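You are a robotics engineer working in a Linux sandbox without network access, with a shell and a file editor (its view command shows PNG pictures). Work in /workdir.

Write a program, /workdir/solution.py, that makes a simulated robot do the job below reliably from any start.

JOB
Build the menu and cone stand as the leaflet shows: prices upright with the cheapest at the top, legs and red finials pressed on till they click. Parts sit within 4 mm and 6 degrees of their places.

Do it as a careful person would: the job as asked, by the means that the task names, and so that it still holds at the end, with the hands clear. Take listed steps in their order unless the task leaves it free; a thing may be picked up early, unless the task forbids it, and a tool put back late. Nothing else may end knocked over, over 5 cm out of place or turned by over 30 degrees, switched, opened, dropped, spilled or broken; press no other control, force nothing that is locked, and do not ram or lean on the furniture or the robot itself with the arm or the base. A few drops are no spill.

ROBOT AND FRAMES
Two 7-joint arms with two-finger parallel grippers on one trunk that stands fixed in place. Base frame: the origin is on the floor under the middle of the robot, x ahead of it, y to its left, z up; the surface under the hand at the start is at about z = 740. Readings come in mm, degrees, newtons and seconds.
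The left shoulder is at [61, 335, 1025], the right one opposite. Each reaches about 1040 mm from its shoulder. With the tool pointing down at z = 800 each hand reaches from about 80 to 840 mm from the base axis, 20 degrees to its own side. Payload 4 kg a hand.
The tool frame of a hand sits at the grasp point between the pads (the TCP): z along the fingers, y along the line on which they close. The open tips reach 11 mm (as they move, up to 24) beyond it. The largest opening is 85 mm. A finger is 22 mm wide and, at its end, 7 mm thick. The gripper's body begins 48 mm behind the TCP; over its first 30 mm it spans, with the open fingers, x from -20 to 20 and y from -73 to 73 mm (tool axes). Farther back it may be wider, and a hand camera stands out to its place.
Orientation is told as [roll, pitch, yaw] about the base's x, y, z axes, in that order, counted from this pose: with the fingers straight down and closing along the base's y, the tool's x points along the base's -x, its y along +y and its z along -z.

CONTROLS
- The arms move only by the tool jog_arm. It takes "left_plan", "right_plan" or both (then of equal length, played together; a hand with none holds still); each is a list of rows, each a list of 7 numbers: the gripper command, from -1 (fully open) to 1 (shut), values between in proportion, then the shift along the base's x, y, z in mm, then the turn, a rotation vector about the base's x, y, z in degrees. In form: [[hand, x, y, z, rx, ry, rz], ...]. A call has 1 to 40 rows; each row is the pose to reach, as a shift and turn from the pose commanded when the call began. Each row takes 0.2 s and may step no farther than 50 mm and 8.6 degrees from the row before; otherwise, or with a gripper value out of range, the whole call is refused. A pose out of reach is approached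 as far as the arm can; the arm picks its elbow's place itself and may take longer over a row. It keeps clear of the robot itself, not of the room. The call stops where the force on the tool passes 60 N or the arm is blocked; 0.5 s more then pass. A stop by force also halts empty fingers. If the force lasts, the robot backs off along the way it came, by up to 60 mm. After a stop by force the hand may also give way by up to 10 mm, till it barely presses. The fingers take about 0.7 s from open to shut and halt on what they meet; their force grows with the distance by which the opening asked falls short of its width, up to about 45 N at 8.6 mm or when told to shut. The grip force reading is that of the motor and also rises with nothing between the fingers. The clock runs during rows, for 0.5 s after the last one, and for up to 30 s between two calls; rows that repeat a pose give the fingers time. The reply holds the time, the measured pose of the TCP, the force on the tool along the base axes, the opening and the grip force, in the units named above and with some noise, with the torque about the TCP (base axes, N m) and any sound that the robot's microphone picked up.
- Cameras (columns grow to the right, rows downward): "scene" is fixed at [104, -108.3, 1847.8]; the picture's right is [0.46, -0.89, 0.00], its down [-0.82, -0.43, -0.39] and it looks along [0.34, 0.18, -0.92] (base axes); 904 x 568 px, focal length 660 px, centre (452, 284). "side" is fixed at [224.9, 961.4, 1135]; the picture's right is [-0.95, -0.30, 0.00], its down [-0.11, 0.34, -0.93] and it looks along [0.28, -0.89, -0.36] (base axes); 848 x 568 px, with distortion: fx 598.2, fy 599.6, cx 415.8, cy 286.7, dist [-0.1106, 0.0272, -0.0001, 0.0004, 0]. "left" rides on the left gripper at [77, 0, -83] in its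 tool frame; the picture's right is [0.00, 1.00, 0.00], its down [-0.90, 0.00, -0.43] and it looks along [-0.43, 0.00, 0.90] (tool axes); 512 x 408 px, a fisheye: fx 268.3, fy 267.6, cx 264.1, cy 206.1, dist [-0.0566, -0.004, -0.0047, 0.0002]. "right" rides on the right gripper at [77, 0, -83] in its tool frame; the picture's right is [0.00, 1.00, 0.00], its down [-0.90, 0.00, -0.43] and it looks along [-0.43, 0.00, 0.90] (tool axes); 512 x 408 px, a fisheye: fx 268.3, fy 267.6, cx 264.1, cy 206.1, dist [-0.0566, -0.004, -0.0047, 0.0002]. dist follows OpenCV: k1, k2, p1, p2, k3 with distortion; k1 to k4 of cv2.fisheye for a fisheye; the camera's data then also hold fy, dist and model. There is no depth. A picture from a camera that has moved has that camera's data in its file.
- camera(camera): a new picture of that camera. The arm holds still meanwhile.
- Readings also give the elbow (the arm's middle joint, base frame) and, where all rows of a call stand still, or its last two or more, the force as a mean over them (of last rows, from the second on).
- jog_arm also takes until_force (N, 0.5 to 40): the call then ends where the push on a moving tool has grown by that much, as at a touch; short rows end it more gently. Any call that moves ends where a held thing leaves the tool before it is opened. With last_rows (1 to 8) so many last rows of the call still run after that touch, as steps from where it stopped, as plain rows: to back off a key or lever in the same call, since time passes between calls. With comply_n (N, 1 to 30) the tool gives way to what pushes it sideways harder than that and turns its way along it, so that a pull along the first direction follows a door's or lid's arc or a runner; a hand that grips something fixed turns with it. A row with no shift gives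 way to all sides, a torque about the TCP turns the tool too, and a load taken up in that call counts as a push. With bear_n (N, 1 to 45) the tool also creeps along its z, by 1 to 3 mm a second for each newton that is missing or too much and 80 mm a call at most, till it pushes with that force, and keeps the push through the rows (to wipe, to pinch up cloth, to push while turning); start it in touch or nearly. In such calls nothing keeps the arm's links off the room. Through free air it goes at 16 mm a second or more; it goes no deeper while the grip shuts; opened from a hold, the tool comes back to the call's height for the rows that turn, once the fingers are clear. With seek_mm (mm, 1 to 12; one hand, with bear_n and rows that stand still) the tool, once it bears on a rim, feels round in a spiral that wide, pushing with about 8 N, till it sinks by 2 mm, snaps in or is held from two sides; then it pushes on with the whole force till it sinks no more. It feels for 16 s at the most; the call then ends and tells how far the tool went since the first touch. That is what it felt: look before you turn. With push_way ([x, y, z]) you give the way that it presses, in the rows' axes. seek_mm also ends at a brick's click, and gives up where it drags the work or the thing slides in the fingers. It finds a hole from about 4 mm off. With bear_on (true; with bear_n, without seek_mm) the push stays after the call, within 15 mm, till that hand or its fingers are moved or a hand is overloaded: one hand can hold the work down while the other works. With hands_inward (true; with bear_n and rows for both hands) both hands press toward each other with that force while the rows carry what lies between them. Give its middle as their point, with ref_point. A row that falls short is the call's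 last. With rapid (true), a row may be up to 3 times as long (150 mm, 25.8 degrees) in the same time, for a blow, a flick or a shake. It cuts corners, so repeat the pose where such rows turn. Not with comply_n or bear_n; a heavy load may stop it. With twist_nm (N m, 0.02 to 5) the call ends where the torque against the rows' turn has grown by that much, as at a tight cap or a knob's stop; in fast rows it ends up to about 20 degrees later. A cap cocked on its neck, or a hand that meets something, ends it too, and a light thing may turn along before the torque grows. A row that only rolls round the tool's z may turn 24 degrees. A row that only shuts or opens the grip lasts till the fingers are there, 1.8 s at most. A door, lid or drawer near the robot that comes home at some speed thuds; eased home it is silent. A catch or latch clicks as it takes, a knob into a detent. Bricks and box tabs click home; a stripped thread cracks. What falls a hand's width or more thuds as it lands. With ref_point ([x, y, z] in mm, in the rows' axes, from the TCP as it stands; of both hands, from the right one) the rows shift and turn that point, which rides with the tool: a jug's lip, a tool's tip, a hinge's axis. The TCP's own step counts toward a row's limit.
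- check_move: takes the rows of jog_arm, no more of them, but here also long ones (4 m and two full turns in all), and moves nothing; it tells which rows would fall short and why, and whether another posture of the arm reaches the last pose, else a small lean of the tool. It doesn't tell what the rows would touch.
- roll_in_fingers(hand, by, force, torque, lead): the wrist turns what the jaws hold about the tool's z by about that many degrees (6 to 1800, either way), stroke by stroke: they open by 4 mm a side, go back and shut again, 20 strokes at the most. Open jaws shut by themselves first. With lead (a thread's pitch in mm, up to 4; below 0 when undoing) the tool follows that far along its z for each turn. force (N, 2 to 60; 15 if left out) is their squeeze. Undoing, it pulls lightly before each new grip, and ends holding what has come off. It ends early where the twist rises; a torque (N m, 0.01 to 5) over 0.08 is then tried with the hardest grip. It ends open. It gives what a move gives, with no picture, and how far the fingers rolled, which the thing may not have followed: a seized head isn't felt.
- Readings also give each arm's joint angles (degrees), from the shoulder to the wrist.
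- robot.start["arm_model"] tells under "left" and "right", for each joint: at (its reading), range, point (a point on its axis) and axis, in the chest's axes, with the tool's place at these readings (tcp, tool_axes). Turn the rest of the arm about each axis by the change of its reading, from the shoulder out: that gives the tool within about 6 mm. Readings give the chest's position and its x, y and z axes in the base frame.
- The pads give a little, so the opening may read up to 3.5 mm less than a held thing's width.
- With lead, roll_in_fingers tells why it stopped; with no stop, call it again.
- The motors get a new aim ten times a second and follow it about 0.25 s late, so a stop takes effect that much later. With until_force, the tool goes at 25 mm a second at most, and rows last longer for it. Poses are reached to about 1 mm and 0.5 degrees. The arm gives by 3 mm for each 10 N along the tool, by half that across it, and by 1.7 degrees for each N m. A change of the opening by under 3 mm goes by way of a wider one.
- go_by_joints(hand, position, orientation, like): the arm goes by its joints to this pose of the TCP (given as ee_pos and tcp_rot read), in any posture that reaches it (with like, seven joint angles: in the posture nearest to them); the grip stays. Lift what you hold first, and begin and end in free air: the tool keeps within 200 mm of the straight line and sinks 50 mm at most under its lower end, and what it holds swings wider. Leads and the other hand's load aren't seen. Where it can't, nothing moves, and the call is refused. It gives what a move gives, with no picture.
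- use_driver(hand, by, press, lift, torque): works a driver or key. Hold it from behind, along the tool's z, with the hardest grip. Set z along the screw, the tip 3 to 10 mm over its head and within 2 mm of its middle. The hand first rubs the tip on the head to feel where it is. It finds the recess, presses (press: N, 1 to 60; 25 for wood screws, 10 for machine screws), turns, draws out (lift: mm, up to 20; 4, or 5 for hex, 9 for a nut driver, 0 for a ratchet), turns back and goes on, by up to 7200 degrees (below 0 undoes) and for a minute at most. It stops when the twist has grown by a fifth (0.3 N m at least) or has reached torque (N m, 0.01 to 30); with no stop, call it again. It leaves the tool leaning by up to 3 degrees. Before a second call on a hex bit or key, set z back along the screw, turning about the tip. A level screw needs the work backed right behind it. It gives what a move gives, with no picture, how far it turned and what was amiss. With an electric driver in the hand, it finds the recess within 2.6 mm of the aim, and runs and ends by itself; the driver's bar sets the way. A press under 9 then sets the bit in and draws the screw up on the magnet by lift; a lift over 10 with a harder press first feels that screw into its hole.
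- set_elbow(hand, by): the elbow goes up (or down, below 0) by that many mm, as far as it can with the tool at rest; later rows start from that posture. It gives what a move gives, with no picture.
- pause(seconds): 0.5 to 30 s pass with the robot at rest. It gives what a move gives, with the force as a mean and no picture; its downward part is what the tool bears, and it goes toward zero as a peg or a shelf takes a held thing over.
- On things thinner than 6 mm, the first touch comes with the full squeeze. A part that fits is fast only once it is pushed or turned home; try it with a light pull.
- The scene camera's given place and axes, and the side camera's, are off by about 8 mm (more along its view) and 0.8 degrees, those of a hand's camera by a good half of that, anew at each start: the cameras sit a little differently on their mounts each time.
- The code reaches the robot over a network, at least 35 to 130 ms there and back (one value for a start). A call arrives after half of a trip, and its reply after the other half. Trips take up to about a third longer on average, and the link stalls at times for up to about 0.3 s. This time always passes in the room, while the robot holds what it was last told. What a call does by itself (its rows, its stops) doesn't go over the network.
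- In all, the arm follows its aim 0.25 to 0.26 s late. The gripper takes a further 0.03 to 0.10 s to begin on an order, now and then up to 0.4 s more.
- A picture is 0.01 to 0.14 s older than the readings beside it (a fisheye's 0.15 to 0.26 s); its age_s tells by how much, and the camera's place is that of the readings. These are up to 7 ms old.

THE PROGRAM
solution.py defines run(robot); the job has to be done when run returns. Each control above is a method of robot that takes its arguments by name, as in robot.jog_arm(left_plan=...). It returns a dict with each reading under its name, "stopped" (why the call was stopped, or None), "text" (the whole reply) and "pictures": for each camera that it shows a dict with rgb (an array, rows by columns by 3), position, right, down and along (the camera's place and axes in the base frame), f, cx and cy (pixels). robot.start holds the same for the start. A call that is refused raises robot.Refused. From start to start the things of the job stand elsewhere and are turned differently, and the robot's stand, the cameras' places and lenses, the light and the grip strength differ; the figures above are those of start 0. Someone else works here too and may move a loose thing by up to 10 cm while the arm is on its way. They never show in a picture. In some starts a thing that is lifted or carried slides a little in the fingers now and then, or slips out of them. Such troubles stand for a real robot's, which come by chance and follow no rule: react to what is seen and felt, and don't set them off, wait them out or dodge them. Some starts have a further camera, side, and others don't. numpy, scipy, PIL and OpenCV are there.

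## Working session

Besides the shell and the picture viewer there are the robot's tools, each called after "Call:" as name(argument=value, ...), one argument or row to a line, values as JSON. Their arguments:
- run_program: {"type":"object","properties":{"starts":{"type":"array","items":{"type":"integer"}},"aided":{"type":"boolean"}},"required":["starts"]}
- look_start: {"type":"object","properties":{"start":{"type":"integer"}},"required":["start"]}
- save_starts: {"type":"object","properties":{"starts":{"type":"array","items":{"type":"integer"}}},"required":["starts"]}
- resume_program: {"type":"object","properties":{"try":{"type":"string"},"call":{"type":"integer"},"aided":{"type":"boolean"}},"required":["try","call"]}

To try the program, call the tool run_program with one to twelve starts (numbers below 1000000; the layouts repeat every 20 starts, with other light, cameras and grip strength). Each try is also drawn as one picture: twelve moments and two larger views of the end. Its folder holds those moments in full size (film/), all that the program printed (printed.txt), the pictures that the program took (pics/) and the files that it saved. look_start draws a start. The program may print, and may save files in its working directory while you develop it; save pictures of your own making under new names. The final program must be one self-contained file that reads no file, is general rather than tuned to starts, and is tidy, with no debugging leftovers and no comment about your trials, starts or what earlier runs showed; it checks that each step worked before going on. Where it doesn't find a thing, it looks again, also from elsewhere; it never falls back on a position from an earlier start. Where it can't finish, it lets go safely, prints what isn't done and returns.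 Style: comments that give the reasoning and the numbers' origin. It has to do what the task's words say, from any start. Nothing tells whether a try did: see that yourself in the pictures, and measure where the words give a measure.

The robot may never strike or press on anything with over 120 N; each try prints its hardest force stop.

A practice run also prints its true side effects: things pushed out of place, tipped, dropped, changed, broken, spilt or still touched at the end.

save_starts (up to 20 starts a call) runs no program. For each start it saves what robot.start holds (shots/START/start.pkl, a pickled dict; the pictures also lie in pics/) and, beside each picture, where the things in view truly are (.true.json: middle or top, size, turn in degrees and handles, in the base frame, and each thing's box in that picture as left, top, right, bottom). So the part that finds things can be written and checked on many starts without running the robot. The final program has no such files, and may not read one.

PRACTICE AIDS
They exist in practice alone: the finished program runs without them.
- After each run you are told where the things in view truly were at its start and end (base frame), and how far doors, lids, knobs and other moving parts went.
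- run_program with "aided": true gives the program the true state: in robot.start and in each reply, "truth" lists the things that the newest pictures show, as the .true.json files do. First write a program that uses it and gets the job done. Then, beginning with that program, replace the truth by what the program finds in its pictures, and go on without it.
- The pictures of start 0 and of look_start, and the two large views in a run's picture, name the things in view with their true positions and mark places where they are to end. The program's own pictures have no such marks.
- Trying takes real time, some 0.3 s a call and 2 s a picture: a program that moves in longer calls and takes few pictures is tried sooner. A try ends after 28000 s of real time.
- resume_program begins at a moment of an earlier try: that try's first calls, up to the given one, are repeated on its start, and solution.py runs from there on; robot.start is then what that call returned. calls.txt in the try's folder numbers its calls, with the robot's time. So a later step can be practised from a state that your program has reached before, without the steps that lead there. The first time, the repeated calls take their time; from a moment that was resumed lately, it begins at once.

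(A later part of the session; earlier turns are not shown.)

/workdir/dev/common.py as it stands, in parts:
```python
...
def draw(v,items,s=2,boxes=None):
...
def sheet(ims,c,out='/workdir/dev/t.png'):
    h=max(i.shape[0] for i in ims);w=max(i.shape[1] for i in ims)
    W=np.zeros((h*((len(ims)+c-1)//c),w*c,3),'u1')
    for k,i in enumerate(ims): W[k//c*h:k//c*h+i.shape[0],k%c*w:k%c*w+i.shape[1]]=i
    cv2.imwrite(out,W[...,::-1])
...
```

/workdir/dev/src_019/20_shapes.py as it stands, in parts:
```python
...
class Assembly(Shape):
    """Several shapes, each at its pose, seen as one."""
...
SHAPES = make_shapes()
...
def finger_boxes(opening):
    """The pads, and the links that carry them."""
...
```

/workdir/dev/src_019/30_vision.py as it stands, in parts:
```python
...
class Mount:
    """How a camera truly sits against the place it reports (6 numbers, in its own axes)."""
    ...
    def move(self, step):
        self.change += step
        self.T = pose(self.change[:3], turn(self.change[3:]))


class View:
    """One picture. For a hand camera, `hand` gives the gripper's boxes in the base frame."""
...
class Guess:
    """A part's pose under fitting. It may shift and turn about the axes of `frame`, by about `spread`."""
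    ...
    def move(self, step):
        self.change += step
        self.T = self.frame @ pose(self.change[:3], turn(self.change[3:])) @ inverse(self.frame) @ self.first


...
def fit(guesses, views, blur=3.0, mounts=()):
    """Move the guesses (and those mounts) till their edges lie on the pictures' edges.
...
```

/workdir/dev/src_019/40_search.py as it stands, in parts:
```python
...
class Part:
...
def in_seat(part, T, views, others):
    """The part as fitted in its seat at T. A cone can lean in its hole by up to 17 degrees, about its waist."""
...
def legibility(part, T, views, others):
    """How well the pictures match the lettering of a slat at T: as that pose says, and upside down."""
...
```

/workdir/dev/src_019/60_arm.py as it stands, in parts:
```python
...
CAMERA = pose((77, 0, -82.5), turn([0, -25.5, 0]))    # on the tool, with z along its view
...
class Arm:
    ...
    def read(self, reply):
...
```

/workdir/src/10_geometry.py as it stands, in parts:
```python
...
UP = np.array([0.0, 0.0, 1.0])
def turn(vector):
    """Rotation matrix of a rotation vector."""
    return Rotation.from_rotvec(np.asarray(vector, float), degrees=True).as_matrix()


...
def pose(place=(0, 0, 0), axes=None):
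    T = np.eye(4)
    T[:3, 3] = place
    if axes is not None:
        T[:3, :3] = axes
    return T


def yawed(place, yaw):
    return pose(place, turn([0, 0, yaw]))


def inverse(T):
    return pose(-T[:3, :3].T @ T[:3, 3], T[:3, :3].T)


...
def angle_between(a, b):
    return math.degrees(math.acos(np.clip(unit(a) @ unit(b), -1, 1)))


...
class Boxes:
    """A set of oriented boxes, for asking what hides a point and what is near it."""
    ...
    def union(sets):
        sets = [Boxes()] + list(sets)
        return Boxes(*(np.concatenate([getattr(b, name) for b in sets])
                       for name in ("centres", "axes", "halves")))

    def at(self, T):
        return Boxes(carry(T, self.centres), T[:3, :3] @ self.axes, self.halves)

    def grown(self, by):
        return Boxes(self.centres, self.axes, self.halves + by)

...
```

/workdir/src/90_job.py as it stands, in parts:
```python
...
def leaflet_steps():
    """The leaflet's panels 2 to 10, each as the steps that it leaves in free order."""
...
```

```bash
cd /workdir && sed -n 455,690p solution.py; sed -n 995,1020p solution.py; tail -30 runs/019_start154/calls.txt | cut -c1-200; cat runs/019_start154/pics/677_left.json
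```

```text
SHADE_TABLE = shade_table()


def shade_numbers(names):
    return [list(SHADES).index(name) for name in names]


class Mount:
    """How a camera truly sits against the place it reports (6 numbers, in its own axes)."""

    def __init__(self, spread_mm, spread_deg):
        self.spread = np.array([spread_mm] * 3 + [spread_deg] * 3)
        self.change = np.zeros(6)
        self.T = np.eye(4)
        self.cloth = None       # the table cloth's shade in this camera

    def move(self, step):
        self.change += step
        self.T = pose(self.change[:3], turn(self.change[3:]))


class View:
    """One picture. For a hand camera, `hand` gives the gripper's boxes in the base frame."""

    def __init__(self, picture, mount, hand=None):
        self.mount, self.hand = mount, hand or Boxes()
        u, _, v = np.linalg.svd(np.array([picture["right"], picture["down"], picture["along"]], float).T)
        self.reported = pose(picture["position"], u @ v)
        self.focal = np.array([picture["f"], picture.get("fy", picture["f"])], float)
        self.centre = np.array([picture["cx"], picture["cy"]], float)
        self.fisheye = picture.get("model") == "fisheye"
        self.dist = np.array(picture.get("dist", [0] * 5), float)
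        self.rgb = np.asarray(picture["rgb"])
        # Colour differences count double, as dark wood on the green cloth differs in little else.
        self.tones = cv2.cvtColor(self.rgb.astype(np.float32), cv2.COLOR_RGB2YCrCb) * np.float32([1, 2, 2])
        self.usable = np.zeros(self.rgb.shape[:2], np.uint8)
        self.usable[3:-3, 3:-3] = 1
        if self.fisheye:    # the picture's corners are black beyond 262 px from its middle
            rows, columns = np.indices(self.usable.shape)
            self.usable[np.hypot(columns - self.centre[0], rows - self.centre[1]) > 250] = 0

    @property
    def T(self):
        return self.reported @ self.mount.T

    def project(self, points):
        T = self.T
        p = (points - T[:3, 3]) @ T[:3, :3]
        r = np.hypot(p[..., 0], p[..., 1]) + 1e-9
        k = self.dist
        if self.fisheye:
            t = np.minimum(np.arctan2(r, p[..., 2]), 1.4)
            scale = t * (1 + t ** 2 * (k[0] + t ** 2 * (k[1] + t ** 2 * (k[2] + t ** 2 * k[3])))) / r
        else:
            t = np.minimum(r / np.maximum(p[..., 2], 1e-6), 1.5)
            scale = t * (1 + t ** 2 * (k[0] + t ** 2 * (k[1] + t ** 2 * k[4]))) / r
        return p[..., :2] * scale[..., None] * self.focal + self.centre

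    def rays(self, pixels):
        K = np.array([[self.focal[0], 0, self.centre[0]], [0, self.focal[1], self.centre[1]], [0, 0, 1]])
        undo = cv2.fisheye.undistortPoints if self.fisheye else cv2.undistortPoints
        flat = undo(np.asarray(pixels, float).reshape(-1, 1, 2), K, self.dist).reshape(-1, 2)
        return unit(np.c_[flat, np.ones(len(flat))]) @ self.T[:3, :3].T

    @staticmethod
    def inside(pixels, mask):
        height, width = mask.shape
        u, v = np.rint(pixels[..., 0]).astype(int), np.rint(pixels[..., 1]).astype(int)
        return mask[np.clip(v, 0, height - 1), np.clip(u, 0, width - 1)] > 0

    def shows(self, points, others=None):
        """The points' pixels, and which of them neither the hand nor those boxes hide."""
        pixels = self.project(points)
        seen = self.inside(pixels, self.usable)
        seen[seen] = ~Boxes.union([self.hand, others or Boxes()]).hide(points[seen], self.T[:3, 3])
        return pixels, seen

    def clear(self):
        """1 where the picture doesn't show the gripper."""
        height, width = self.usable.shape
        pixels = np.stack(np.meshgrid(np.arange(2, width, 4), np.arange(2, height, 4)), -1)
        hidden = np.isfinite(self.hand.depths(self.T[:3, 3], self.rays(pixels))).reshape(pixels.shape[:2])
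        return self.usable * (cv2.resize(hidden.astype(np.float32), (width, height)) < 0.1)

    def shades(self):
        """How likely each pixel is to be of each shade: (rows, columns, shades)."""
        logs = np.log(cv2.GaussianBlur(self.rgb.astype(np.float32), (0, 0), 0.6) + 8)
        shade = np.stack([logs[..., 0] - logs[..., 1], logs[..., 2] - logs[..., 1], logs.mean(2)], -1)
        # The cloth is the commonest hue on the table's plane within the arms' reach.
        grid = np.stack(np.meshgrid(np.arange(300, 800, 12.0), np.arange(-480, 400, 12.0), [TABLE_Z]), -1)
        pixels, seen = self.shows(grid.reshape(-1, 3))
        samples = shade[pixels[seen, 1].astype(int), pixels[seen, 0].astype(int)]
        if self.mount.cloth is None:
            alike = np.linalg.norm(samples[::5, None, :2] - samples[None, ::2, :2], axis=2) < 0.04
            self.mount.cloth = samples[::5][alike.sum(1).argmax()]
        cloth = samples[np.linalg.norm(samples[:, :2] - self.mount.cloth[:2], axis=1) < 0.07]
        if len(cloth) > 200:
            self.mount.cloth = np.median(cloth, 0)
        half = np.array(SHADE_TABLE.shape[:3]) // 2
        cell = np.rint((shade - self.mount.cloth) / SHADE_STEP).astype(int).clip(-half, half) + half
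        return SHADE_TABLE[cell[..., 0], cell[..., 1], cell[..., 2]]

    def edge_samples(self, shape, T, others, sharp=True):
        """The part's edge points that this picture should show.

        Returns their places, their pixels, the edges' normals in the picture, how far
        each moves along that normal per mm of shift (a row of 3), and their edge numbers.
        """
        eye = self.T[:3, 3]
        local_eye = carry(inverse(T), eye)
        step = np.clip(4 * np.linalg.norm(local_eye) / self.focal[0], 2, 6)
        points, tangents, edges = shape.outline(local_eye, step)
        points, tangents = carry(T, points), tangents @ T[:3, :3].T
        pixels, keep = self.shows(points, others)
        points, tangents, edges, pixels = points[keep], tangents[keep], edges[keep], pixels[keep]
        slopes = np.stack([self.project(points + 0.1 * e) - pixels for e in np.eye(3)], -1) / 0.1
        along = unit(np.einsum("nij,nj->ni", slopes, tangents))
        normals = along[:, ::-1] * [1, -1]
        keep = abs((tangents * unit(points - eye)).sum(1)) < 0.989       # not seen end-on
        if sharp:       # two edges within 2.5 px blur into one that lies between them
            i, j = KDTree(pixels).query_pairs(3.8, output_type="ndarray").T
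            across = abs(((pixels[i] - pixels[j]) * normals[i]).sum(1))
            crowded = (across < 2.5) & (across > 0.6) & (abs((along[i] * along[j]).sum(1)) > 0.9) & (edges[i] != edges[j])
            keep[i[crowded]] = keep[j[crowded]] = False
        return (points[keep], pixels[keep], normals[keep],
                np.einsum("ni,nij->nj", normals, slopes)[keep], edges[keep])

    def edges_across(self, pixels, normals, reach):
        """The picture's edges on each normal, within `reach` px: their offsets and strengths (0..1)."""
        ticks = np.arange(-reach - 1.5, reach + 1.6, 0.5)
        profile = 0
        for side in (-1.2, 0, 1.2):
            at = (pixels + side * normals[:, ::-1] * [1, -1])[:, None] + ticks[:, None] * normals[:, None]
            at = at.astype(np.float32)
            profile = profile + cv2.remap(self.tones, at[..., 0], at[..., 1], cv2.INTER_CUBIC,
                                          borderMode=cv2.BORDER_REPLICATE) / 3
        slope = np.linalg.norm(profile[:, 3:] - profile[:, :-3], axis=2)
        light = profile[:, 1:-2, 0] + 40
        before, here, after = slope[:, :-2], slope[:, 1:-1], slope[:, 2:]
        peak = (here > before) & (here >= after)
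        offsets = (ticks[2:-3] + 0.25) + 0.25 * (after - before) / np.maximum(2 * here - before - after, 1e-6)
        # The camera's sharpening puts a faint echo beside each strong edge.
        peak &= here > 0.35 * cv2.dilate(here, np.ones((1, 13), np.uint8))
        contrast = here / light[:, 1:-1]
        strength = np.where(peak, contrast ** 2 / (contrast ** 2 + 0.11 ** 2), 0)
        best = np.argsort(-strength, axis=1)[:, :5]
        return np.take_along_axis(offsets * peak, best, 1), np.take_along_axis(strength, best, 1)


class Guess:
    """A part's pose under fitting. It may shift and turn about the axes of `frame`, by about `spread`."""

    def __init__(self, shape, T, frame, spread, others=None):
        self.shape, self.first, self.T, self.frame = shape, T, T, frame
        self.spread, self.others = np.array(spread, float), others or Boxes()
        self.change = np.zeros(6)
        self.support = 0.0      # the share of its expected edge points that the pictures show
        self.firmness = 0.0     # the same for its weakest direction: a slat's sides fit also when its ends don't
        self.count = 0

    @property
    def sure(self):
        """A right fit is firm by 0.32 or more even in dim light, one caught on wrong edges by under 0.25.

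        Only a post's ends, beech against beech, can be fainter; its sides then have to be very clear.
        """
        return self.firmness > (0.15 if self.support > 0.6 else 0.28)

    @property
    def evidence(self):
        """Edges shown less edges missed. Unlike their share, this doesn't favour a side with few edges."""
        return self.count * (self.support - 0.35)

    def move(self, step):
        self.change += step
        self.T = self.frame @ pose(self.change[:3], turn(self.change[3:])) @ inverse(self.frame) @ self.first


def lever(slopes, points, frame):
    """How edge points move in the picture for shifts along, and turns about, the frame's axes."""
    return np.c_[slopes @ frame[:3, :3], np.radians(np.cross(points - frame[:3, 3], slopes) @ frame[:3, :3])]


def fit(guesses, views, blur=3.0, mounts=()):
    """Move the guesses (and those mounts) till their edges lie on the pictures' edges.

    Each edge point is drawn toward the picture's edges near it, weighted by their strength
    and by a bell whose width shrinks from `blur` px, the error allowed at the outset, to 0.5 px.
    """
    movers = list(guesses) + list(mounts)
    size = 6 * len(movers)
    spread = np.concatenate([m.spread for m in movers])
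    showing = [[view for view in views if view.shows(carry(g.T, g.shape.skin), g.others)[1].any()] for g in guesses]
    widths = [blur]
    while widths[-1] > 0.5:
        widths.append(max(0.5, widths[-1] * 0.62))
    for width in widths + [0.5]:
        blocks = []
        for i, guess in enumerate(guesses):
            for view in showing[i]:
                points, pixels, normals, slopes, _ = view.edge_samples(guess.shape, guess.T, guess.others, width < 0.9)
                if not len(points):
                    continue
                rows = np.zeros((len(points), size))
                rows[:, 6 * i:6 * i + 6] = lever(slopes, points, guess.frame @ pose(guess.change[:3]))
                if view.mount in movers:
                    j = 6 * movers.index(view.mount)
                    rows[:, j:j + 6] = -lever(slopes, points, view.T)
                blocks.append((rows, *view.edges_across(pixels, normals, math.ceil(2.5 * width + 1)),
                               np.full(len(points), i)))
        if not blocks:
            return
        rows, offsets, strengths, owner = (np.concatenate(column) for column in zip(*blocks))
        now = np.concatenate([mover.change for mover in movers])
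        step = np.zeros(size)
        for _ in range(6):
            bell = strengths * np.exp(-0.5 * ((offsets - (rows @ step)[:, None]) / width) ** 2)
            weights = bell / (bell.sum(1, keepdims=True) + 0.15)
            # Neighbouring points err together, so each counts as good to twice the bell's width.
            normal = (rows.T * weights.sum(1)) @ rows / (2 * width) ** 2 + np.diag(spread ** -2.0)
            step = np.linalg.solve(normal, rows.T @ (weights * offsets).sum(1) / (2 * width) ** 2 - now / spread ** 2)
        for i, mover in enumerate(movers):
            mover.move(step[6 * i:6 * i + 6])
    shown = (strengths * (abs(offsets - (rows @ step)[:, None]) < 0.9)).max(1)
    for i, guess in enumerate(guesses):
        guess.count = int((owner == i).sum())
        guess.support = float(shown[owner == i].sum() / (guess.count + 3))
        own, prior = rows[owner == i, 6 * i:6 * i + 6], np.diag(guess.spread ** -2.0)
        if guess.count:
            guess.firmness = float(eigh((own.T * shown[owner == i]) @ own + prior, own.T @ own + prior)[0][0])


# ======================================================================
# Finding parts that lie on the table
# ======================================================================


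def is_shown(part, guess, views):
    """Whether the pictures show the part where it was fitted.

    Glare and shadow can cost it half its shades, and a standing cone shows mostly its dark inside.
    """
    least = 0.15 if part.kind == "cone" and guess.T[2, 2] > 0.9 else 0.35
    return guess.sure and guess.evidence > 0 and likeness(part, guess.T, views, guess.others) > least


def in_seat(part, T, views, others):
    """The part as fitted in its seat at T. A cone can lean in its hole by up to 17 degrees, about its waist."""
    if part.kind == "cone":
        waist = T @ pose(CONE_WAIST * Z)
        leans = [0 * UP] + [size * level(azimuth + 2 * size) for size in (7, 14) for azimuth in range(0, 360, 60)]
        guesses = [Guess(part.shape, turned(T, lean, waist[:3, 3]), waist, [0.7, 0.7, 0.7, 4, 4, 0.1], others)
                   for lean in leans]
    else:
        # The trough may also have come to rest on any side of its recess.
        rims = [3.5 * level(azimuth) + 2 * Z for azimuth in range(0, 360, 90) if part.kind == "trough"]
        guesses = [Guess(part.shape, T @ pose(shift), T, [1.5, 1.5, 1.5, 1, 1, 1.5], others) for shift in [0 * Z] + rims]
    fit(guesses, views, 4)
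    return max(guesses, key=lambda guess: guess.support * math.sqrt(guess.firmness))


600 940.0 s jog_arm
601 941.0 s jog_arm
602 941.9 s jog_arm
603 942.9 s jog_arm
604 943.8 s jog_arm
605 947.6 s jog_arm
606 948.9 s jog_arm
607 951.3 s jog_arm
608 952.4 s pause
609 952.5 s camera
610 953.8 s check_move
611 957.5 s jog_arm
612 958.0 s check_move
613 961.6 s jog_arm
614 962.6 s pause
615 962.7 s camera
616 962.9 s check_move
617 967.3 s jog_arm
618 968.4 s pause
619 968.4 s camera
620 968.7 s check_move
621 972.7 s jog_arm
622 973.7 s pause
623 973.8 s camera
624 974.2 s check_move
625 978.6 s jog_arm
626 979.6 s pause
627 979.7 s camera
628 989.8 s check_move
629 993.8 s jog_arm
{"position": [608.6, 6.0, 1049.9], "right": [0.0074, -1.0, 0.0029], "down": [-0.7454, -0.0035, 0.6666], "along": [-0.6665, -0.0071, -0.7455], "f": 268.3, "cx": 264.1, "cy": 206.1, "fy": 267.6, "dist": [-0.0566, -0.004, -0.0047, 0.0002], "model": "fisheye", "age_s": 0.224}
```

```bash
cd /workdir && sed -n 2200,2645p solution.py
```

```text
# ======================================================================
# The job
# ======================================================================

# seat: the part's pose in the foot's frame. entry: how far above it the part first meets a rim.
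Step = collections.namedtuple("Step", "name seat entry")


def leaflet_steps():
    """The leaflet's panels 2 to 10, each as the steps that it leaves in free order."""
    shoulder = FOOT_TOP + POST_TOP
    rail = FOOT_TOP + LEG_TOP + 1
    panels = [[Step("post", yawed((s * SOCKET_X, SOCKET_Y, FOOT_TOP), 90 + 90 * s), TENON) for s in (-1, 1)]]
    for i, shade in enumerate(SLAT_SHADES):
        height = FOOT_TOP + GROOVE_END + i * SLAT_HEIGHT
        panels.append([Step(f"{shade} slat", pose((0, SOCKET_Y, height)), shoulder - height)])
    return panels + [
        [Step("top rail", pose((0, SOCKET_Y, shoulder)), PIN)],
        [Step("finial", pose((s * SOCKET_X, SOCKET_Y, shoulder + RAIL_HEIGHT + 1)), PIN - RAIL_HEIGHT - 1) for s in (-1, 1)],
        [Step("leg", pose((s * PEG_X, PEG_Y, FOOT_TOP + 0.5)), PEG) for s in (-1, 1)],
        [Step("trough", pose((0, PEG_Y, FOOT_TOP - RECESS_DEPTH)), RECESS_DEPTH)],
        [Step("cone rail", pose((0, PEG_Y, rail)), LEG_PIN)],
        # The middle cone goes first, as the fingers would not fit between the outer two.
        [Step("cone", pose((0, PEG_Y, CONE_TIP)), rail + 15 - CONE_TIP)],
        [Step("cone", pose((s * CONE_HOLE_X, PEG_Y, CONE_TIP)), rail + 15 - CONE_TIP) for s in (-1, 1)]]


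# The parts that a kind is put onto, where that is not the foot.
SUPPORTS = {"slat": "post", "top rail": "post", "finial": "post", "cone rail": "leg", "cone": "cone rail"}

# The points of a part that have to find their way in.
TIPS = {"post": [(0, 0, -TENON)], "slat": [(-96, 0, 0), (96, 0, 0)], "top rail": [(-105, 0, 0), (105, 0, 0)],
        "cone rail": [(-116, 0, 0), (116, 0, 0)], "trough": [(-90, 0, 0), (90, 0, 0)]}

CLICKING = ("leg", "finial")

Errand = collections.namedtuple("Errand", "cost action arguments")


class Builder(Bench):
    stubborn = 0        # joints that have come apart and would not click on again

    # -- planning ---------------------------------------------------------

    def spots_for(self, part, rests, count):
        """Poses at which the part could lie on the cloth, 35 mm clear of its edge and of all else."""
        others = Boxes.union([TRUNK, self.things(part)])
        rests = itertools.cycle(shifted(rest, -middle_of(part.shape, rest) * [1, 1, 0]) for rest in rests)
        spots = []
        for (x, y, yaw), rest in zip(self.dice.uniform((280, -480, 0), (720, 480, 360), (30 * count, 3)), rests):
            T = yawed((x, y, TABLE_Z), yaw) @ rest
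            skin = carry(T, part.shape.skin)
            if (len(spots) < count and others.clearance(as_balls(skin), 36).min() > 35
                    and on_cloth(self.table, skin, 35).all()):
                spots.append(T)
        return spots

    def relays(self, part, step, room, rests, dead_end=np.inf):
        """First moves of the easiest pairs of moves, with a new grasp between them.

        `dead_end` is the cost put on a spot from which no second move leads home.
        """
        end = self.foot.T @ step.seat
        spots = self.spots_for(part, rests, 150)
        if part.kind == "post":     # stood in its socket back to front, a post can be taken from above
            spots.append(end @ yawed((0, 0, 0), 180))
        if not spots:
            return []
        starts = stances(part.kind, part.T, taking=True)
        second = link_costs(self.arms, part.kind, stances(part.kind, end, setting=True), step.entry + 10, spots, room)
        second = np.minimum(second, dead_end)
        i = (second + link_costs(self.arms, part.kind, starts, CLOSE, spots, room)).argmin()
        # Each further grasp is a chance for a mishap, so it has to be well worth it.
        return [Errand(move.cost + second[i] + 2 + 3 * part.relays, self.relay, (part, move))
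                for move in moves_between(self.arms, part.kind, starts, stances(part.kind, spots[i]), CLOSE, room)
                if np.isfinite(second[i])]

    def rescues(self, part, step, room):
        """For a part that has fallen awkwardly: a change of hands, a relay in another rest, or else a drag."""
        if part.kind in ("slat", "top rail") and part.T[2, 2] < 0.7:
            starts = stances(part.kind, part.T, taking=True)
            errands = [Errand(meeting.cost, self.hand_over, (part, meeting)) for pair in (self.arms, self.arms[::-1])
                       for meeting in meetings(*pair, part.kind, starts, room, self.dice)]
        else:
            errands = self.relays(part, step, room, RESTS[part.kind], 30)
        if errands or part.seat is not None:
            return errands
        return [Errand(move.cost + 50, self.drag, (part, move))
                for move in drags(self.arms, part, self.things(part), self.table)]

    def choose(self, steps, whim):
        """The easiest errand toward one of these steps; with some whim, now and then another one."""
        parts = [part for part in self.parts if part.name == steps[0].name and part.step is None]
        # One that has come to lie on the stand goes first, as it may be in the way of its like.
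        parts = [part for part in parts if part.middle[2] > TABLE_Z + FOOT_TOP + 2] or parts
        pairs = [(part, step, Boxes.union([FIXTURES, self.things(part)])) for step in steps for part in parts]
        errands = [Errand(move.cost, self.install, (part, move, step))
                   for part, step, room in pairs for move in moves_between(
            self.arms, part.kind, stances(part.kind, part.T, taking=True),
            stances(part.kind, self.foot.T @ step.seat, setting=True), step.entry + 10, room)]
        if all(errand.cost > 2.5 for errand in errands):
            errands += [errand for part, step, room in pairs
                        for errand in self.relays(part, step, room, RESTS[part.kind][:1])]
        errands = errands or [errand for pair in pairs for errand in self.rescues(*pair)]
        if not errands:
            raise Setback(f"no hand can bring the {steps[0].name} to its place")
        return min(errands, key=lambda errand: errand.cost + whim * self.dice.random())

    # -- taking and putting down --------------------------------------------

    def grip(self, arm, part, grasp):
        # Card is held with about 20 N, all else with the whole force.
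        arm.set_fingers(grasp.width - 8 if part.kind == "cone" else 0)
        if abs(arm.opening - grasp.width) > 5:
            return False
        # The pads have centred and squared the part; along them it lies where it was seen.
        seen, meant = inverse(arm.T) @ part.T, inverse(grasp.tool)
        swing = turn_of(seen[:3, :3] @ meant[:3, :3].T)[1]
        contact = carry(grasp.tool, (0, 0, 14))
        hold = turned(meant, swing * Y, 14 * Z)
        arm.hold = arm.taken = shifted(hold, (carry(seen, contact) - carry(hold, contact)) * [1, 0, 1])
        arm.load, arm.slid, arm.gripped, part.seat = part, False, arm.opening, None
        return True

    def take(self, part, move):
        arm, grasp = move.arm, move.grasp
        self.clear_for(arm)
        part.T = move.start.T

        def tool_at(over):
            return shifted(part.T @ move.start.tilt @ grasp.tool, over * UP)

        def height():
            return arm.T[2, 3] - tool_at(0)[2, 3]

        arm.asked = opening = opening_for(tool_at(0), grasp.width, self.things(part))
        arm.travel(arm.hover(tool_at(CLOSE), HOVER, self.room(arm)), self.room(arm), [tool_at(CLOSE), tool_at(0)])
        self.confirm(part, arm.picture())
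        arm.glide(tool_at(CLOSE))
        self.confirm(part, arm.picture())
        arm.align(tool_at(CLOSE - 5), [(0, 0, 20)], 1.2)
        blocked = arm.lower(height(), 6)
        if blocked and height() < 8:        # the fingers are astride the part, so their backs have met a neighbour
            arm.set_fingers(min(opening - 4, grasp.width + 6))
            blocked = arm.lower(height(), 6)
        if blocked or not self.grip(arm, part, grasp):
            part.lose()
            self.let_go(arm, CLOSE, opening)
            raise Setback(f"the fingers missed the {part.name}")
        arm.withdraw(CLOSE, HOVER, self.room(arm))
        arm.get_clear(self.room(arm))       # from between the posts, a move aside would drag the stand along
        self.measure_hold(arm, arm.picture())

    def let_go(self, arm, rise, opening=None):
        opening = opening or opening_for(arm.T, arm.gripped, self.things(arm.load))
        arm.load = None
        arm.set_fingers(opening)
        arm.withdraw(rise, HOVER, self.room(arm))

    def put_down(self, arm, end):
        """On the table, to be grasped anew."""
        part = arm.load
        T = end @ inverse(arm.hold)
        arm.travel(arm.hover(shifted(T, CLOSE * UP), HOVER, self.room(arm)), self.room(arm), [shifted(T, CLOSE * UP), T])
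        self.measure_hold(arm, arm.picture())
        arm.glide(shifted(end, 25 * UP) @ inverse(arm.hold))
        arm.lower(25 if part.kind == "cone" else 36, 3)
        self.let_go(arm, CLOSE)
        part.T = end
        self.confirm(part, arm.picture())

    def relay(self, part, move):
        self.take(part, move)
        part.relays += 1
        if move.end.T[2, 3] > TABLE_Z + FOOT_TOP - 1 and part.kind == "post":
            self.fit_in(move.arm, move.end, TENON)
        else:
            self.put_down(move.arm, move.end.T)

    def touch(self, arm, tool, force, then=()):
        """Come down with shut fingers till they push with that force; returns whether they met anything."""
        self.clear_for(arm)
        arm.asked = 0
        arm.travel(arm.hover(shifted(tool, CLOSE * UP), HOVER, self.room(arm)), self.room(arm), [tool, *then])
        arm.align(shifted(tool, 7 * UP), [(0, 0, 20)], 1.2)
        return arm.lower(28, force)

    def drag(self, part, move):
        """The fingertips press on the part with 6 N; their rubber holds better than what it lies on."""
        arm, tool = move.arm, move.grasp.tool
        if self.touch(arm, tool, 3, [move.end.T @ tool]):
            arm.jog(paced([arm.T, move.end.T @ arm.T], 4, 4), bear_n=6, push_way=[0, 0, -1])
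        part.lose()
        arm.withdraw(CLOSE, HOVER, self.room(arm))

    def hand_over(self, part, meeting):
        giver, taker, grasp = meeting.move.arm, meeting.taker, meeting.grasp
        self.take(part, meeting.move)
        giver.travel(meeting.T @ inverse(giver.hold), self.room(giver))
        self.measure_hold(giver, giver.picture())
        taker.asked = spread_for(grasp.width)
        T = part.T
        taker.travel(backed(T @ grasp.tool, CLOSE + HOVER), self.room(taker), [backed(T @ grasp.tool, CLOSE)])
        for distance in (CLOSE, CLOSE - 5):
            # The two arms disagree by a millimetre or two, and the part may have slid in the giver's fingers.
            view = taker.picture()
            guess = Guess(part.shape, T, T @ grasp.tool, [3, 3, 1, 1, 1, 2], giver.boxes)
            fit([guess], [view], 8)
            T = guess.T if is_shown(part, guess, [view]) else T
            taker.glide(backed(T @ grasp.tool, distance), 15)
        met = taker.feel((T @ grasp.tool)[:3, 3] - taker.T[:3, 3], 4)
        part.T = T
        got = not met and self.grip(taker, part, grasp)
        leaving = giver if got else taker
        leaving.load = None
        leaving.set_fingers(spread_for(giver.gripped if got else grasp.width))
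        leaving.glide(backed(leaving.T, CLOSE + HOVER), 20)
        self.park(leaving)
        if not got:
            raise Setback(f"the {taker.side} hand did not get the {part.name}")

    def free_hands(self):
        for arm in self.arms:
            if arm.load is None and arm.opening < 5:        # shut on nothing after a slip
                arm.set_fingers(20)
            arm.get_clear(self.room(arm))
            if arm.load:
                self.clear_for(arm)
                self.put_down(arm, self.place_for_load(arm))

    def place_for_load(self, arm):
        """A free pose on the table: in the part's usual rest if the grasp allows that, else in another, else as held."""
        part = arm.load
        as_held = pose((0, 0, -(part.shape.skin @ part.T[2, :3]).min()), part.T[:3, :3])
        # The poses are tested a little higher up, as the part may sit deeper in the fingers than was planned.
        for rests, lift in ((RESTS[part.kind][:1], 8), (RESTS[part.kind], 8), (RESTS[part.kind] + [as_held], 24)):
            spots = [Stance(shifted(like, lift * UP), np.eye(4), gap(like, part.T)[0] / 200)
                     for spot in self.spots_for(part, rests, 100) for like in likenesses(part.kind, spot)]
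            cost = efforts(arm, spots, [Grasp(inverse(arm.hold), arm.gripped, 0)], CLOSE,
                           Boxes.union([FIXTURES, self.things(part)]))[:, 0]
            if np.isfinite(cost).any():
                return shifted(spots[cost.argmin()].T, -lift * UP)
        raise Setback(f"there is no room to put the {part.name} down")

    # -- fitting parts in -----------------------------------------------------

    def supports(self, part, seat):
        found = [other for other in self.seated if other.kind == SUPPORTS.get(part.kind)]
        if part.kind == "finial":
            return sorted(found, key=lambda post: abs(post.seat[0, 3] - seat[0, 3]))[:1]
        return found

    def goal(self, seat, entry, supports):
        """The seat, moved as far as the supports stand off their own at the height of the entry."""
        T = self.foot.T @ seat
        if supports:
            tops = [(0, 0, seat[2, 3] + entry - part.seat[2, 3]) for part in supports]
            meant = np.array([carry(self.foot.T @ part.seat, top) for part, top in zip(supports, tops)])
            found = np.array([carry(part.T, top) for part, top in zip(supports, tops)])
            if len(supports) == 2:
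                T = turned(T, (heading(found[1] - found[0]) - heading(meant[1] - meant[0])) * UP, T[:3, 3])
            T = shifted(T, (found - meant).mean(0) * [1, 1, 0])
        return T

    def fit_in(self, arm, end, entry, step=None):
        part = arm.load
        seat = inverse(self.foot.T) @ end.T
        supports = self.supports(part, seat)
        tips = TIPS.get(part.kind, [(0, 0, 0)])
        clicks, snaps = part.kind in CLICKING, self.heard("snap")

        def tool_at(over):
            return shifted(self.goal(seat, entry, supports), over * UP) @ end.tilt @ inverse(arm.hold)

        def height():
            return (carry(part.T, tips) - carry(self.foot.T @ seat, tips))[:, 2].mean()

        def home():
            if clicks:
                return self.heard("snap") > snaps
            # The trough creeps up in the fingers, which then meet the foot first; it drops the last few mm.
            return height() < (9 if part.kind == "trough" else min(0.55 * entry, 10))

        def on_pin():
            return clicks and height() < entry - 4

        arm.travel(arm.hover(tool_at(entry + 10), HOVER - 10, self.room(arm)), self.room(arm),
                   [tool_at(entry + 10), tool_at(0)])
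        for attempt in range(3):
            views = []
            for lower_to in (12, None):
                views.append(arm.picture())
                self.measure_hold(arm, views[-1], pushed=attempt > 0)
                self.measure_stand(arm, views, supports)
                if lower_to:
                    arm.glide(tool_at(entry + lower_to + 6 * arm.slid), 15)
            arm.align(tool_at(entry + 5 + 6 * arm.slid), carry(arm.hold, tips), 0.4)
            if part.kind == "cone":     # pushed from below, a cone would jump out of the fingers
                arm.lower(height() - 1.5, 3)
            else:
                arm.lower(height() + 8 + 6 * arm.slid, 5)
            if part.kind == "trough":
                # A search with a push would drive it up between the pads, so it is tried a little to each side.
                for way in [level(azimuth) for azimuth in (90, 270, 0, 180, 45, 225, 135, 315)] + [0 * UP]:
                    if 2 < height() < 7:
                        arm.align(shifted(tool_at(entry + 4), 1.8 * self.foot.T[:3, :3] @ way), carry(arm.hold, tips), 0.5)
                        arm.lower(height() + 4, 4)
            elif part.kind != "cone" and (not home() or part.kind == "cone rail" and height() > 3):
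                arm.jog([arm.T] * 3, bear_n=20 if clicks else 10, seek_mm=3 + attempt, push_way=[0, 0, -1])
                if not (clicks and home()):
                    arm.lower(max(height(), 0) + 8, 6)
            if not home() and on_pin():
                arm.lower(30, 15)
                # Without a click it has slid up in the fingers: either on its pin, or stuck on top of it.
                self.measure_hold(arm, arm.picture(), pushed=True)
            if home() or on_pin():
                break
            arm.withdraw(entry + 12 - height(), HOVER - 10, self.room(arm))
        else:
            part.missed = part.middle
            raise Setback(f"the {part.name} does not go in")
        part.seat, part.step, part.clicked = seat, step, clicks and home()
        self.place_stand()
        self.let_go(arm, min(entry + 10, 120))
        if not clicks:
            self.check_seated(arm, part)

    def heard(self, sound):
        return sum(arm.sounds[sound] for arm in self.arms)

    def loose_joints(self):
        """Each snap is a joint made. Each pop is one come apart again, which a jolt or a twist can do."""
        return sum(part.kind in CLICKING for part in self.seated) - self.heard("snap") + self.heard("pop")

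    def press(self, part, force):
        """Push on a leg or a finial from above. Unlike a grip, the fingertips cannot twist it off again."""
        tips = touches(self.stand().boxes, part.middle)
        cost = np.array([efforts(arm, [Stance(np.eye(4), np.eye(4), 0.0)], tips, CLOSE,
                                 Boxes.union([FIXTURES, self.things()]))[0] + [tip.cost for tip in tips]
                         + math.dist(arm.T[:3, 3], part.middle) / 300 for arm in self.arms])
        if np.isinf(cost).all():
            return
        side, i = np.unravel_index(cost.argmin(), cost.shape)
        arm = self.arms[side]
        self.touch(arm, tips[i].tool, force)
        arm.withdraw(CLOSE, HOVER, self.room(arm))

    def press_home(self):
        """While joints are loose, press on one after the other, beginning under the hand."""
        joints = [part for part in self.seated if part.kind in CLICKING]
        joints.sort(key=lambda part: min(math.dist(arm.T[:3, 3], part.middle) for arm in self.arms))
        for part, force in itertools.product(joints, (15, 30)):
            if self.loose_joints() > self.stubborn:
                self.press(part, force)
        for part in joints:
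            if self.loose_joints() > self.stubborn and not part.clicked:
                part.lose()
                raise Setback(f"the {part.name} does not click on")
            part.clicked = True
        self.stubborn = self.loose_joints()

    def install(self, part, move, step):
        self.take(part, move)
        self.fit_in(move.arm, move.end, step.entry, step)

    # -- the whole job --------------------------------------------------------

    def recover(self, part, steps):
        """Find a missing part. If it has dropped into an open seat that needs no press, its step is done."""
        self.look_for(part, [self.foot.T @ step.seat for step in steps])
        for step in steps if part.kind not in CLICKING else ():
            for like in likenesses(part.kind, self.foot.T @ step.seat):
                if (math.dist(part.middle, middle_of(part.shape, like)) < 3 and gap(part.T, like)[1] < 9
                        and angle_between(part.T[:3, 2], UP) < MOST_LEAN):
                    part.seat, part.step = inverse(self.foot.T) @ like, step

    def advance(self, steps, whim):
        if self.table is None:
            return self.take_stock(self.survey())
        if self.leaflet.T is None:
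            self.look_for(self.leaflet)
        if self.foot.T is None or self.foot.missed is not None:
            self.look_for_foot()
        for part in self.parts:
            if part.name == steps[0].name and part.step is None and (part.T is None or part.missed is not None):
                return self.recover(part, steps)
        errand = self.choose(steps, whim)
        errand.action(*errand.arguments)

    def open_steps(self, panels):
        """The steps still to be done, panel by panel. One that was done may have come undone again."""
        panels = [[step for step in panel if all(part.step is not step for part in self.parts)] for panel in panels]
        return [steps for steps in panels if steps]

    def complete(self, panels):
        """Work through the panels in their order; give up after many setbacks with nothing gained."""
        setbacks = collections.Counter()
        while True:
            left = self.open_steps(panels)
            stage = sum(map(len, left))
            if setbacks[stage] > 7:
                return
            try:
                self.free_hands()
                self.press_home()
                if not left:
                    self.check_cones()
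                    return
                self.advance(left[0], 0.7 * int(setbacks[stage]))
                setbacks[stage] += 0.25
            except Setback as trouble:
                setbacks[stage] += trouble.weight
                print(f"Setback: {trouble}.")

    def retire(self):
        """Hands empty and away from the stand; returns whether that worked."""
        for attempt in range(4):
            try:
                for arm in self.arms:
                    if arm.load and attempt >= 2:       # no better place was found for it than straight below
                        any(arm.lower(150, 3) for _ in range(3))
                        arm.load.lose()
                        self.let_go(arm, CLOSE)
                self.free_hands()
                for arm in self.arms:
                    self.park(arm)
                return True
            except Setback:
                continue
        return False

    def build(self):
        panels = leaflet_steps()
        self.complete(panels)
        undone = [step.name for steps in self.open_steps(panels) for step in steps]
        if self.loose_joints() > 0:
            undone.append("a leg or finial has come loose")
        if not self.retire():
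            undone.append("parking the hands")
        print("Not done: " + ", ".join(undone) if undone else "The stand is built.")


def run(robot):
    Builder(robot).build()
```

```bash
cd /workdir && cat > dev/t_final2.py <<'EOF'
# as t_final, with the mount found from many first guesses
exec(open('/workdir/dev/common.py').read())
FOOT={152:(477,-84,-91),153:(633,-170,-92),154:(538,0,-99),155:(503,-190,-88),156:(673,-118,-83),157:(512,-23,-91),158:(575,-118,-85),159:(685,-173,-167),160:(524,25,-95),161:(641,-187,-91),162:(645,-74,87),163:(513,-8,-93)}
rng=np.random.default_rng(0)
for s in map(int,sys.argv[1:]):
    fs=sorted(glob.glob(f'/workdir/runs/019_start{s}/pics/*.png'),key=lambda f:int(f.split('/')[-1].split('_')[0]))[-4:]
    m=Mount(6,.6);views=[]
    for f in fs:
        p=json.load(open(f[:-3]+'json'));p['rgb']=cv2.imread(f)[...,::-1].copy();v=View(p,m)
        v.hand=finger_boxes(85).grown(3).at(v.reported@pose(axes=turn([0,0,90]))@inverse(CAMERA)) if np.allclose((v.reported@pose(axes=turn([0,0,90])))[:3,1],v.reported[:3,0],atol=.01) else finger_boxes(85).grown(3).at(v.reported@pose(axes=turn([0,0,-90]))@inverse(CAMERA))
        views.append(v)
    x,y,yaw=FOOT[s];F0=yawed((x,y,740),yaw)
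    parts=[(SHAPES['foot'],np.eye(4),'foot')]+[(SHAPES[st.name.split()[-1] if 'slat' in st.name else st.name],st.seat,st.name) for pn in leaflet_steps() for st in pn]
    cones=Boxes.union(sh.solid.at(F0@T) for sh,T,n in parts if n=='cone')
    A=Assembly([(sh,T) for sh,T,n in parts if n!='cone'])
    best=None
    for k in range(14):
        m.move(-m.change+(rng.normal(size=6)*[4,4,5,.4,.4,.4] if k else 0))
        g=Guess(A,F0,F0,[1.5,1.5,1,.1,.1,.6],cones);fit([g],views,6,[m]);fit([g],views,3,[m])
        print(s,k,f'{g.support:.2f}',m.change,g.change,flush=True)
        if best is None or g.support>best[0]:best=(g.support,m.change.copy(),g.T)
    m.move(-m.change+best[1]);F=best[2]
    out=[];items=[]
    for sh,T,n in parts:
        others=Boxes.union(s2.solid.at(F@T2) for s2,T2,n2 in parts if T2 is not T)
        if n=='cone':
            c=in_seat(Part('cone'),F@T,views,others);out.append(f"cone {angle_between(c.T[:3,2],UP):.1f}(f{c.firmness:.2f} s{c.support:.2f})");items.append(c)
        if n=='finial':
            c=Guess(sh,F@T,F@T,[2,2,4,.1,.1,.1],others);fit([c],views,6);out.append(f"fin dz {c.change[2]:.1f}(n{c.count})")
        if 'slat' in n:
            u,d=legibility(Part('slat',n.split()[0]),F@T,views,others);out.append(f"{n[:2]} {u-d:+.1f}")
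    print(s,f's{best[0]:.2f}',' '.join(out),flush=True)
    sheet([draw(v,items+[(A,F,cones)],2) for v in views],2,f'/workdir/dev/end{s}.png')
EOF
export OMP_NUM_THREADS=1 OPENBLAS_NUM_THREADS=1
(python3 dev/t_final2.py 154 > /tmp/a154.txt 2>&1 &  python3 dev/t_final2.py 163 > /tmp/a163.txt 2>&1; wait); cat /tmp/a154.txt /tmp/a163.txt
```

```text
154 0 0.56 [ 4.21 -0.09  5.31 -0.9   0.5   0.2 ] [-3.15 -3.82  3.25  0.47  0.54 -0.63]
154 1 0.56 [ 4.22 -0.09  5.31 -0.9   0.5   0.19] [-3.15 -3.82  3.25  0.47  0.54 -0.62]
154 2 0.70 [ 0.55  1.85  9.68 -0.05  0.6  -0.06] [-0.97 -0.34 -0.54  0.07  0.01 -0.24]
154 3 0.35 [ -2.37  -0.54 -12.39  -0.56  -0.35   0.19] [-6.82  5.31  0.4   0.37  0.19 -0.25]
154 4 0.69 [ 0.61  2.09  9.79  0.02  0.61 -0.15] [-0.93 -0.32 -0.57  0.08 -0.06 -0.17]
154 5 0.56 [ 4.21 -0.1   5.32 -0.9   0.5   0.19] [-3.14 -3.81  3.25  0.47  0.53 -0.62]
154 6 0.50 [7.65 5.68 2.84 0.2  0.66 0.19] [-4.07 -8.69  5.65 -0.01 -0.03 -0.43]
154 7 0.63 [ 1.12  0.5   8.89 -0.44  0.52 -0.02] [-1.38 -0.46  0.15  0.28  0.2  -0.39]
154 8 0.69 [ 0.61  2.08  9.78  0.01  0.61 -0.14] [-0.93 -0.32 -0.57  0.08 -0.06 -0.17]
154 9 0.69 [ 0.61  2.08  9.79  0.01  0.61 -0.15] [-0.93 -0.32 -0.57  0.08 -0.06 -0.17]
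154 10 0.69 [ 0.62  2.08  9.79  0.01  0.61 -0.15] [-0.93 -0.32 -0.58  0.08 -0.06 -0.16]
154 11 0.69 [ 0.61  2.07  9.79  0.01  0.61 -0.14] [-0.93 -0.32 -0.58  0.08 -0.06 -0.17]
154 12 0.69 [ 0.62  2.09  9.79  0.01  0.61 -0.15] [-0.93 -0.32 -0.57  0.08 -0.06 -0.17]
154 13 0.69 [ 0.62  2.09  9.79  0.01  0.61 -0.14] [-0.93 -0.32 -0.57  0.08 -0.06 -0.17]
154 s0.70 pi +0.7 br +0.6 pu +0.6 or +0.2 ye +0.5 wh +0.4 fin dz -0.2(n37) fin dz 0.0(n0) cone 1.1(f0.57 s0.68) cone 2.2(f0.53 s0.58) cone 1.5(f0.60 s0.63)
163 0 0.54 [-0.28  2.97  4.2  -0.31 -0.05  0.02] [-2.64 -4.65  2.52  0.29  0.09  0.48]
163 1 0.54 [-0.26  2.92  4.22 -0.31 -0.05  0.  ] [-2.67 -4.64  2.47  0.29  0.09  0.5 ]
163 2 0.54 [-0.24  2.78  4.35 -0.31 -0.05  0.01] [-2.64 -4.61  2.3   0.29  0.09  0.49]
163 3 0.31 [-4.92 -1.36  0.9   0.2   0.28  0.41] [-5.56 -3.17 -4.48 -0.08  0.09  0.32]
163 4 0.54 [-0.26  2.95  4.21 -0.31 -0.05  0.01] [-2.65 -4.65  2.51  0.29  0.09  0.49]
163 5 0.54 [-0.23  2.82  4.3  -0.31 -0.05 -0.  ] [-2.68 -4.62  2.36  0.29  0.09  0.5 ]
163 6 0.54 [-0.27  2.94  4.21 -0.31 -0.05  0.01] [-2.68 -4.66  2.49  0.29  0.09  0.49]
163 7 0.54 [-0.26  2.87  4.25 -0.31 -0.04  0.  ] [-2.69 -4.64  2.43  0.29  0.09  0.5 ]
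163 8 0.73 [ 4.84  4.48 10.2  -0.09 -0.83  0.51] [ 1.05  0.2  -0.51  0.1   0.15 -0.44]
163 9 0.72 [ 4.84  4.47 10.2  -0.09 -0.83  0.5 ] [ 1.05  0.2  -0.52  0.1   0.15 -0.43]
163 10 0.54 [-0.24  2.91  4.24 -0.31 -0.06  0.02] [-2.64 -4.64  2.46  0.29  0.09  0.48]
163 11 0.54 [-0.23  2.82  4.3  -0.31 -0.05  0.01] [-2.65 -4.62  2.36  0.29  0.08  0.49]
163 12 0.73 [ 4.83  4.48 10.19 -0.09 -0.82  0.5 ] [ 1.05  0.2  -0.51  0.1   0.15 -0.43]
163 13 0.72 [ 4.84  4.48 10.2  -0.09 -0.83  0.5 ] [ 1.05  0.2  -0.51  0.1   0.15 -0.43]
163 s0.73 pi +0.8 br +0.5 pu +0.6 or +0.4 ye +0.8 wh +0.5 fin dz 0.3(n57) fin dz -0.6(n22) cone 1.3(f0.59 s0.66) cone 2.3(f0.52 s0.65) cone 0.9(f0.60 s0.64)
```

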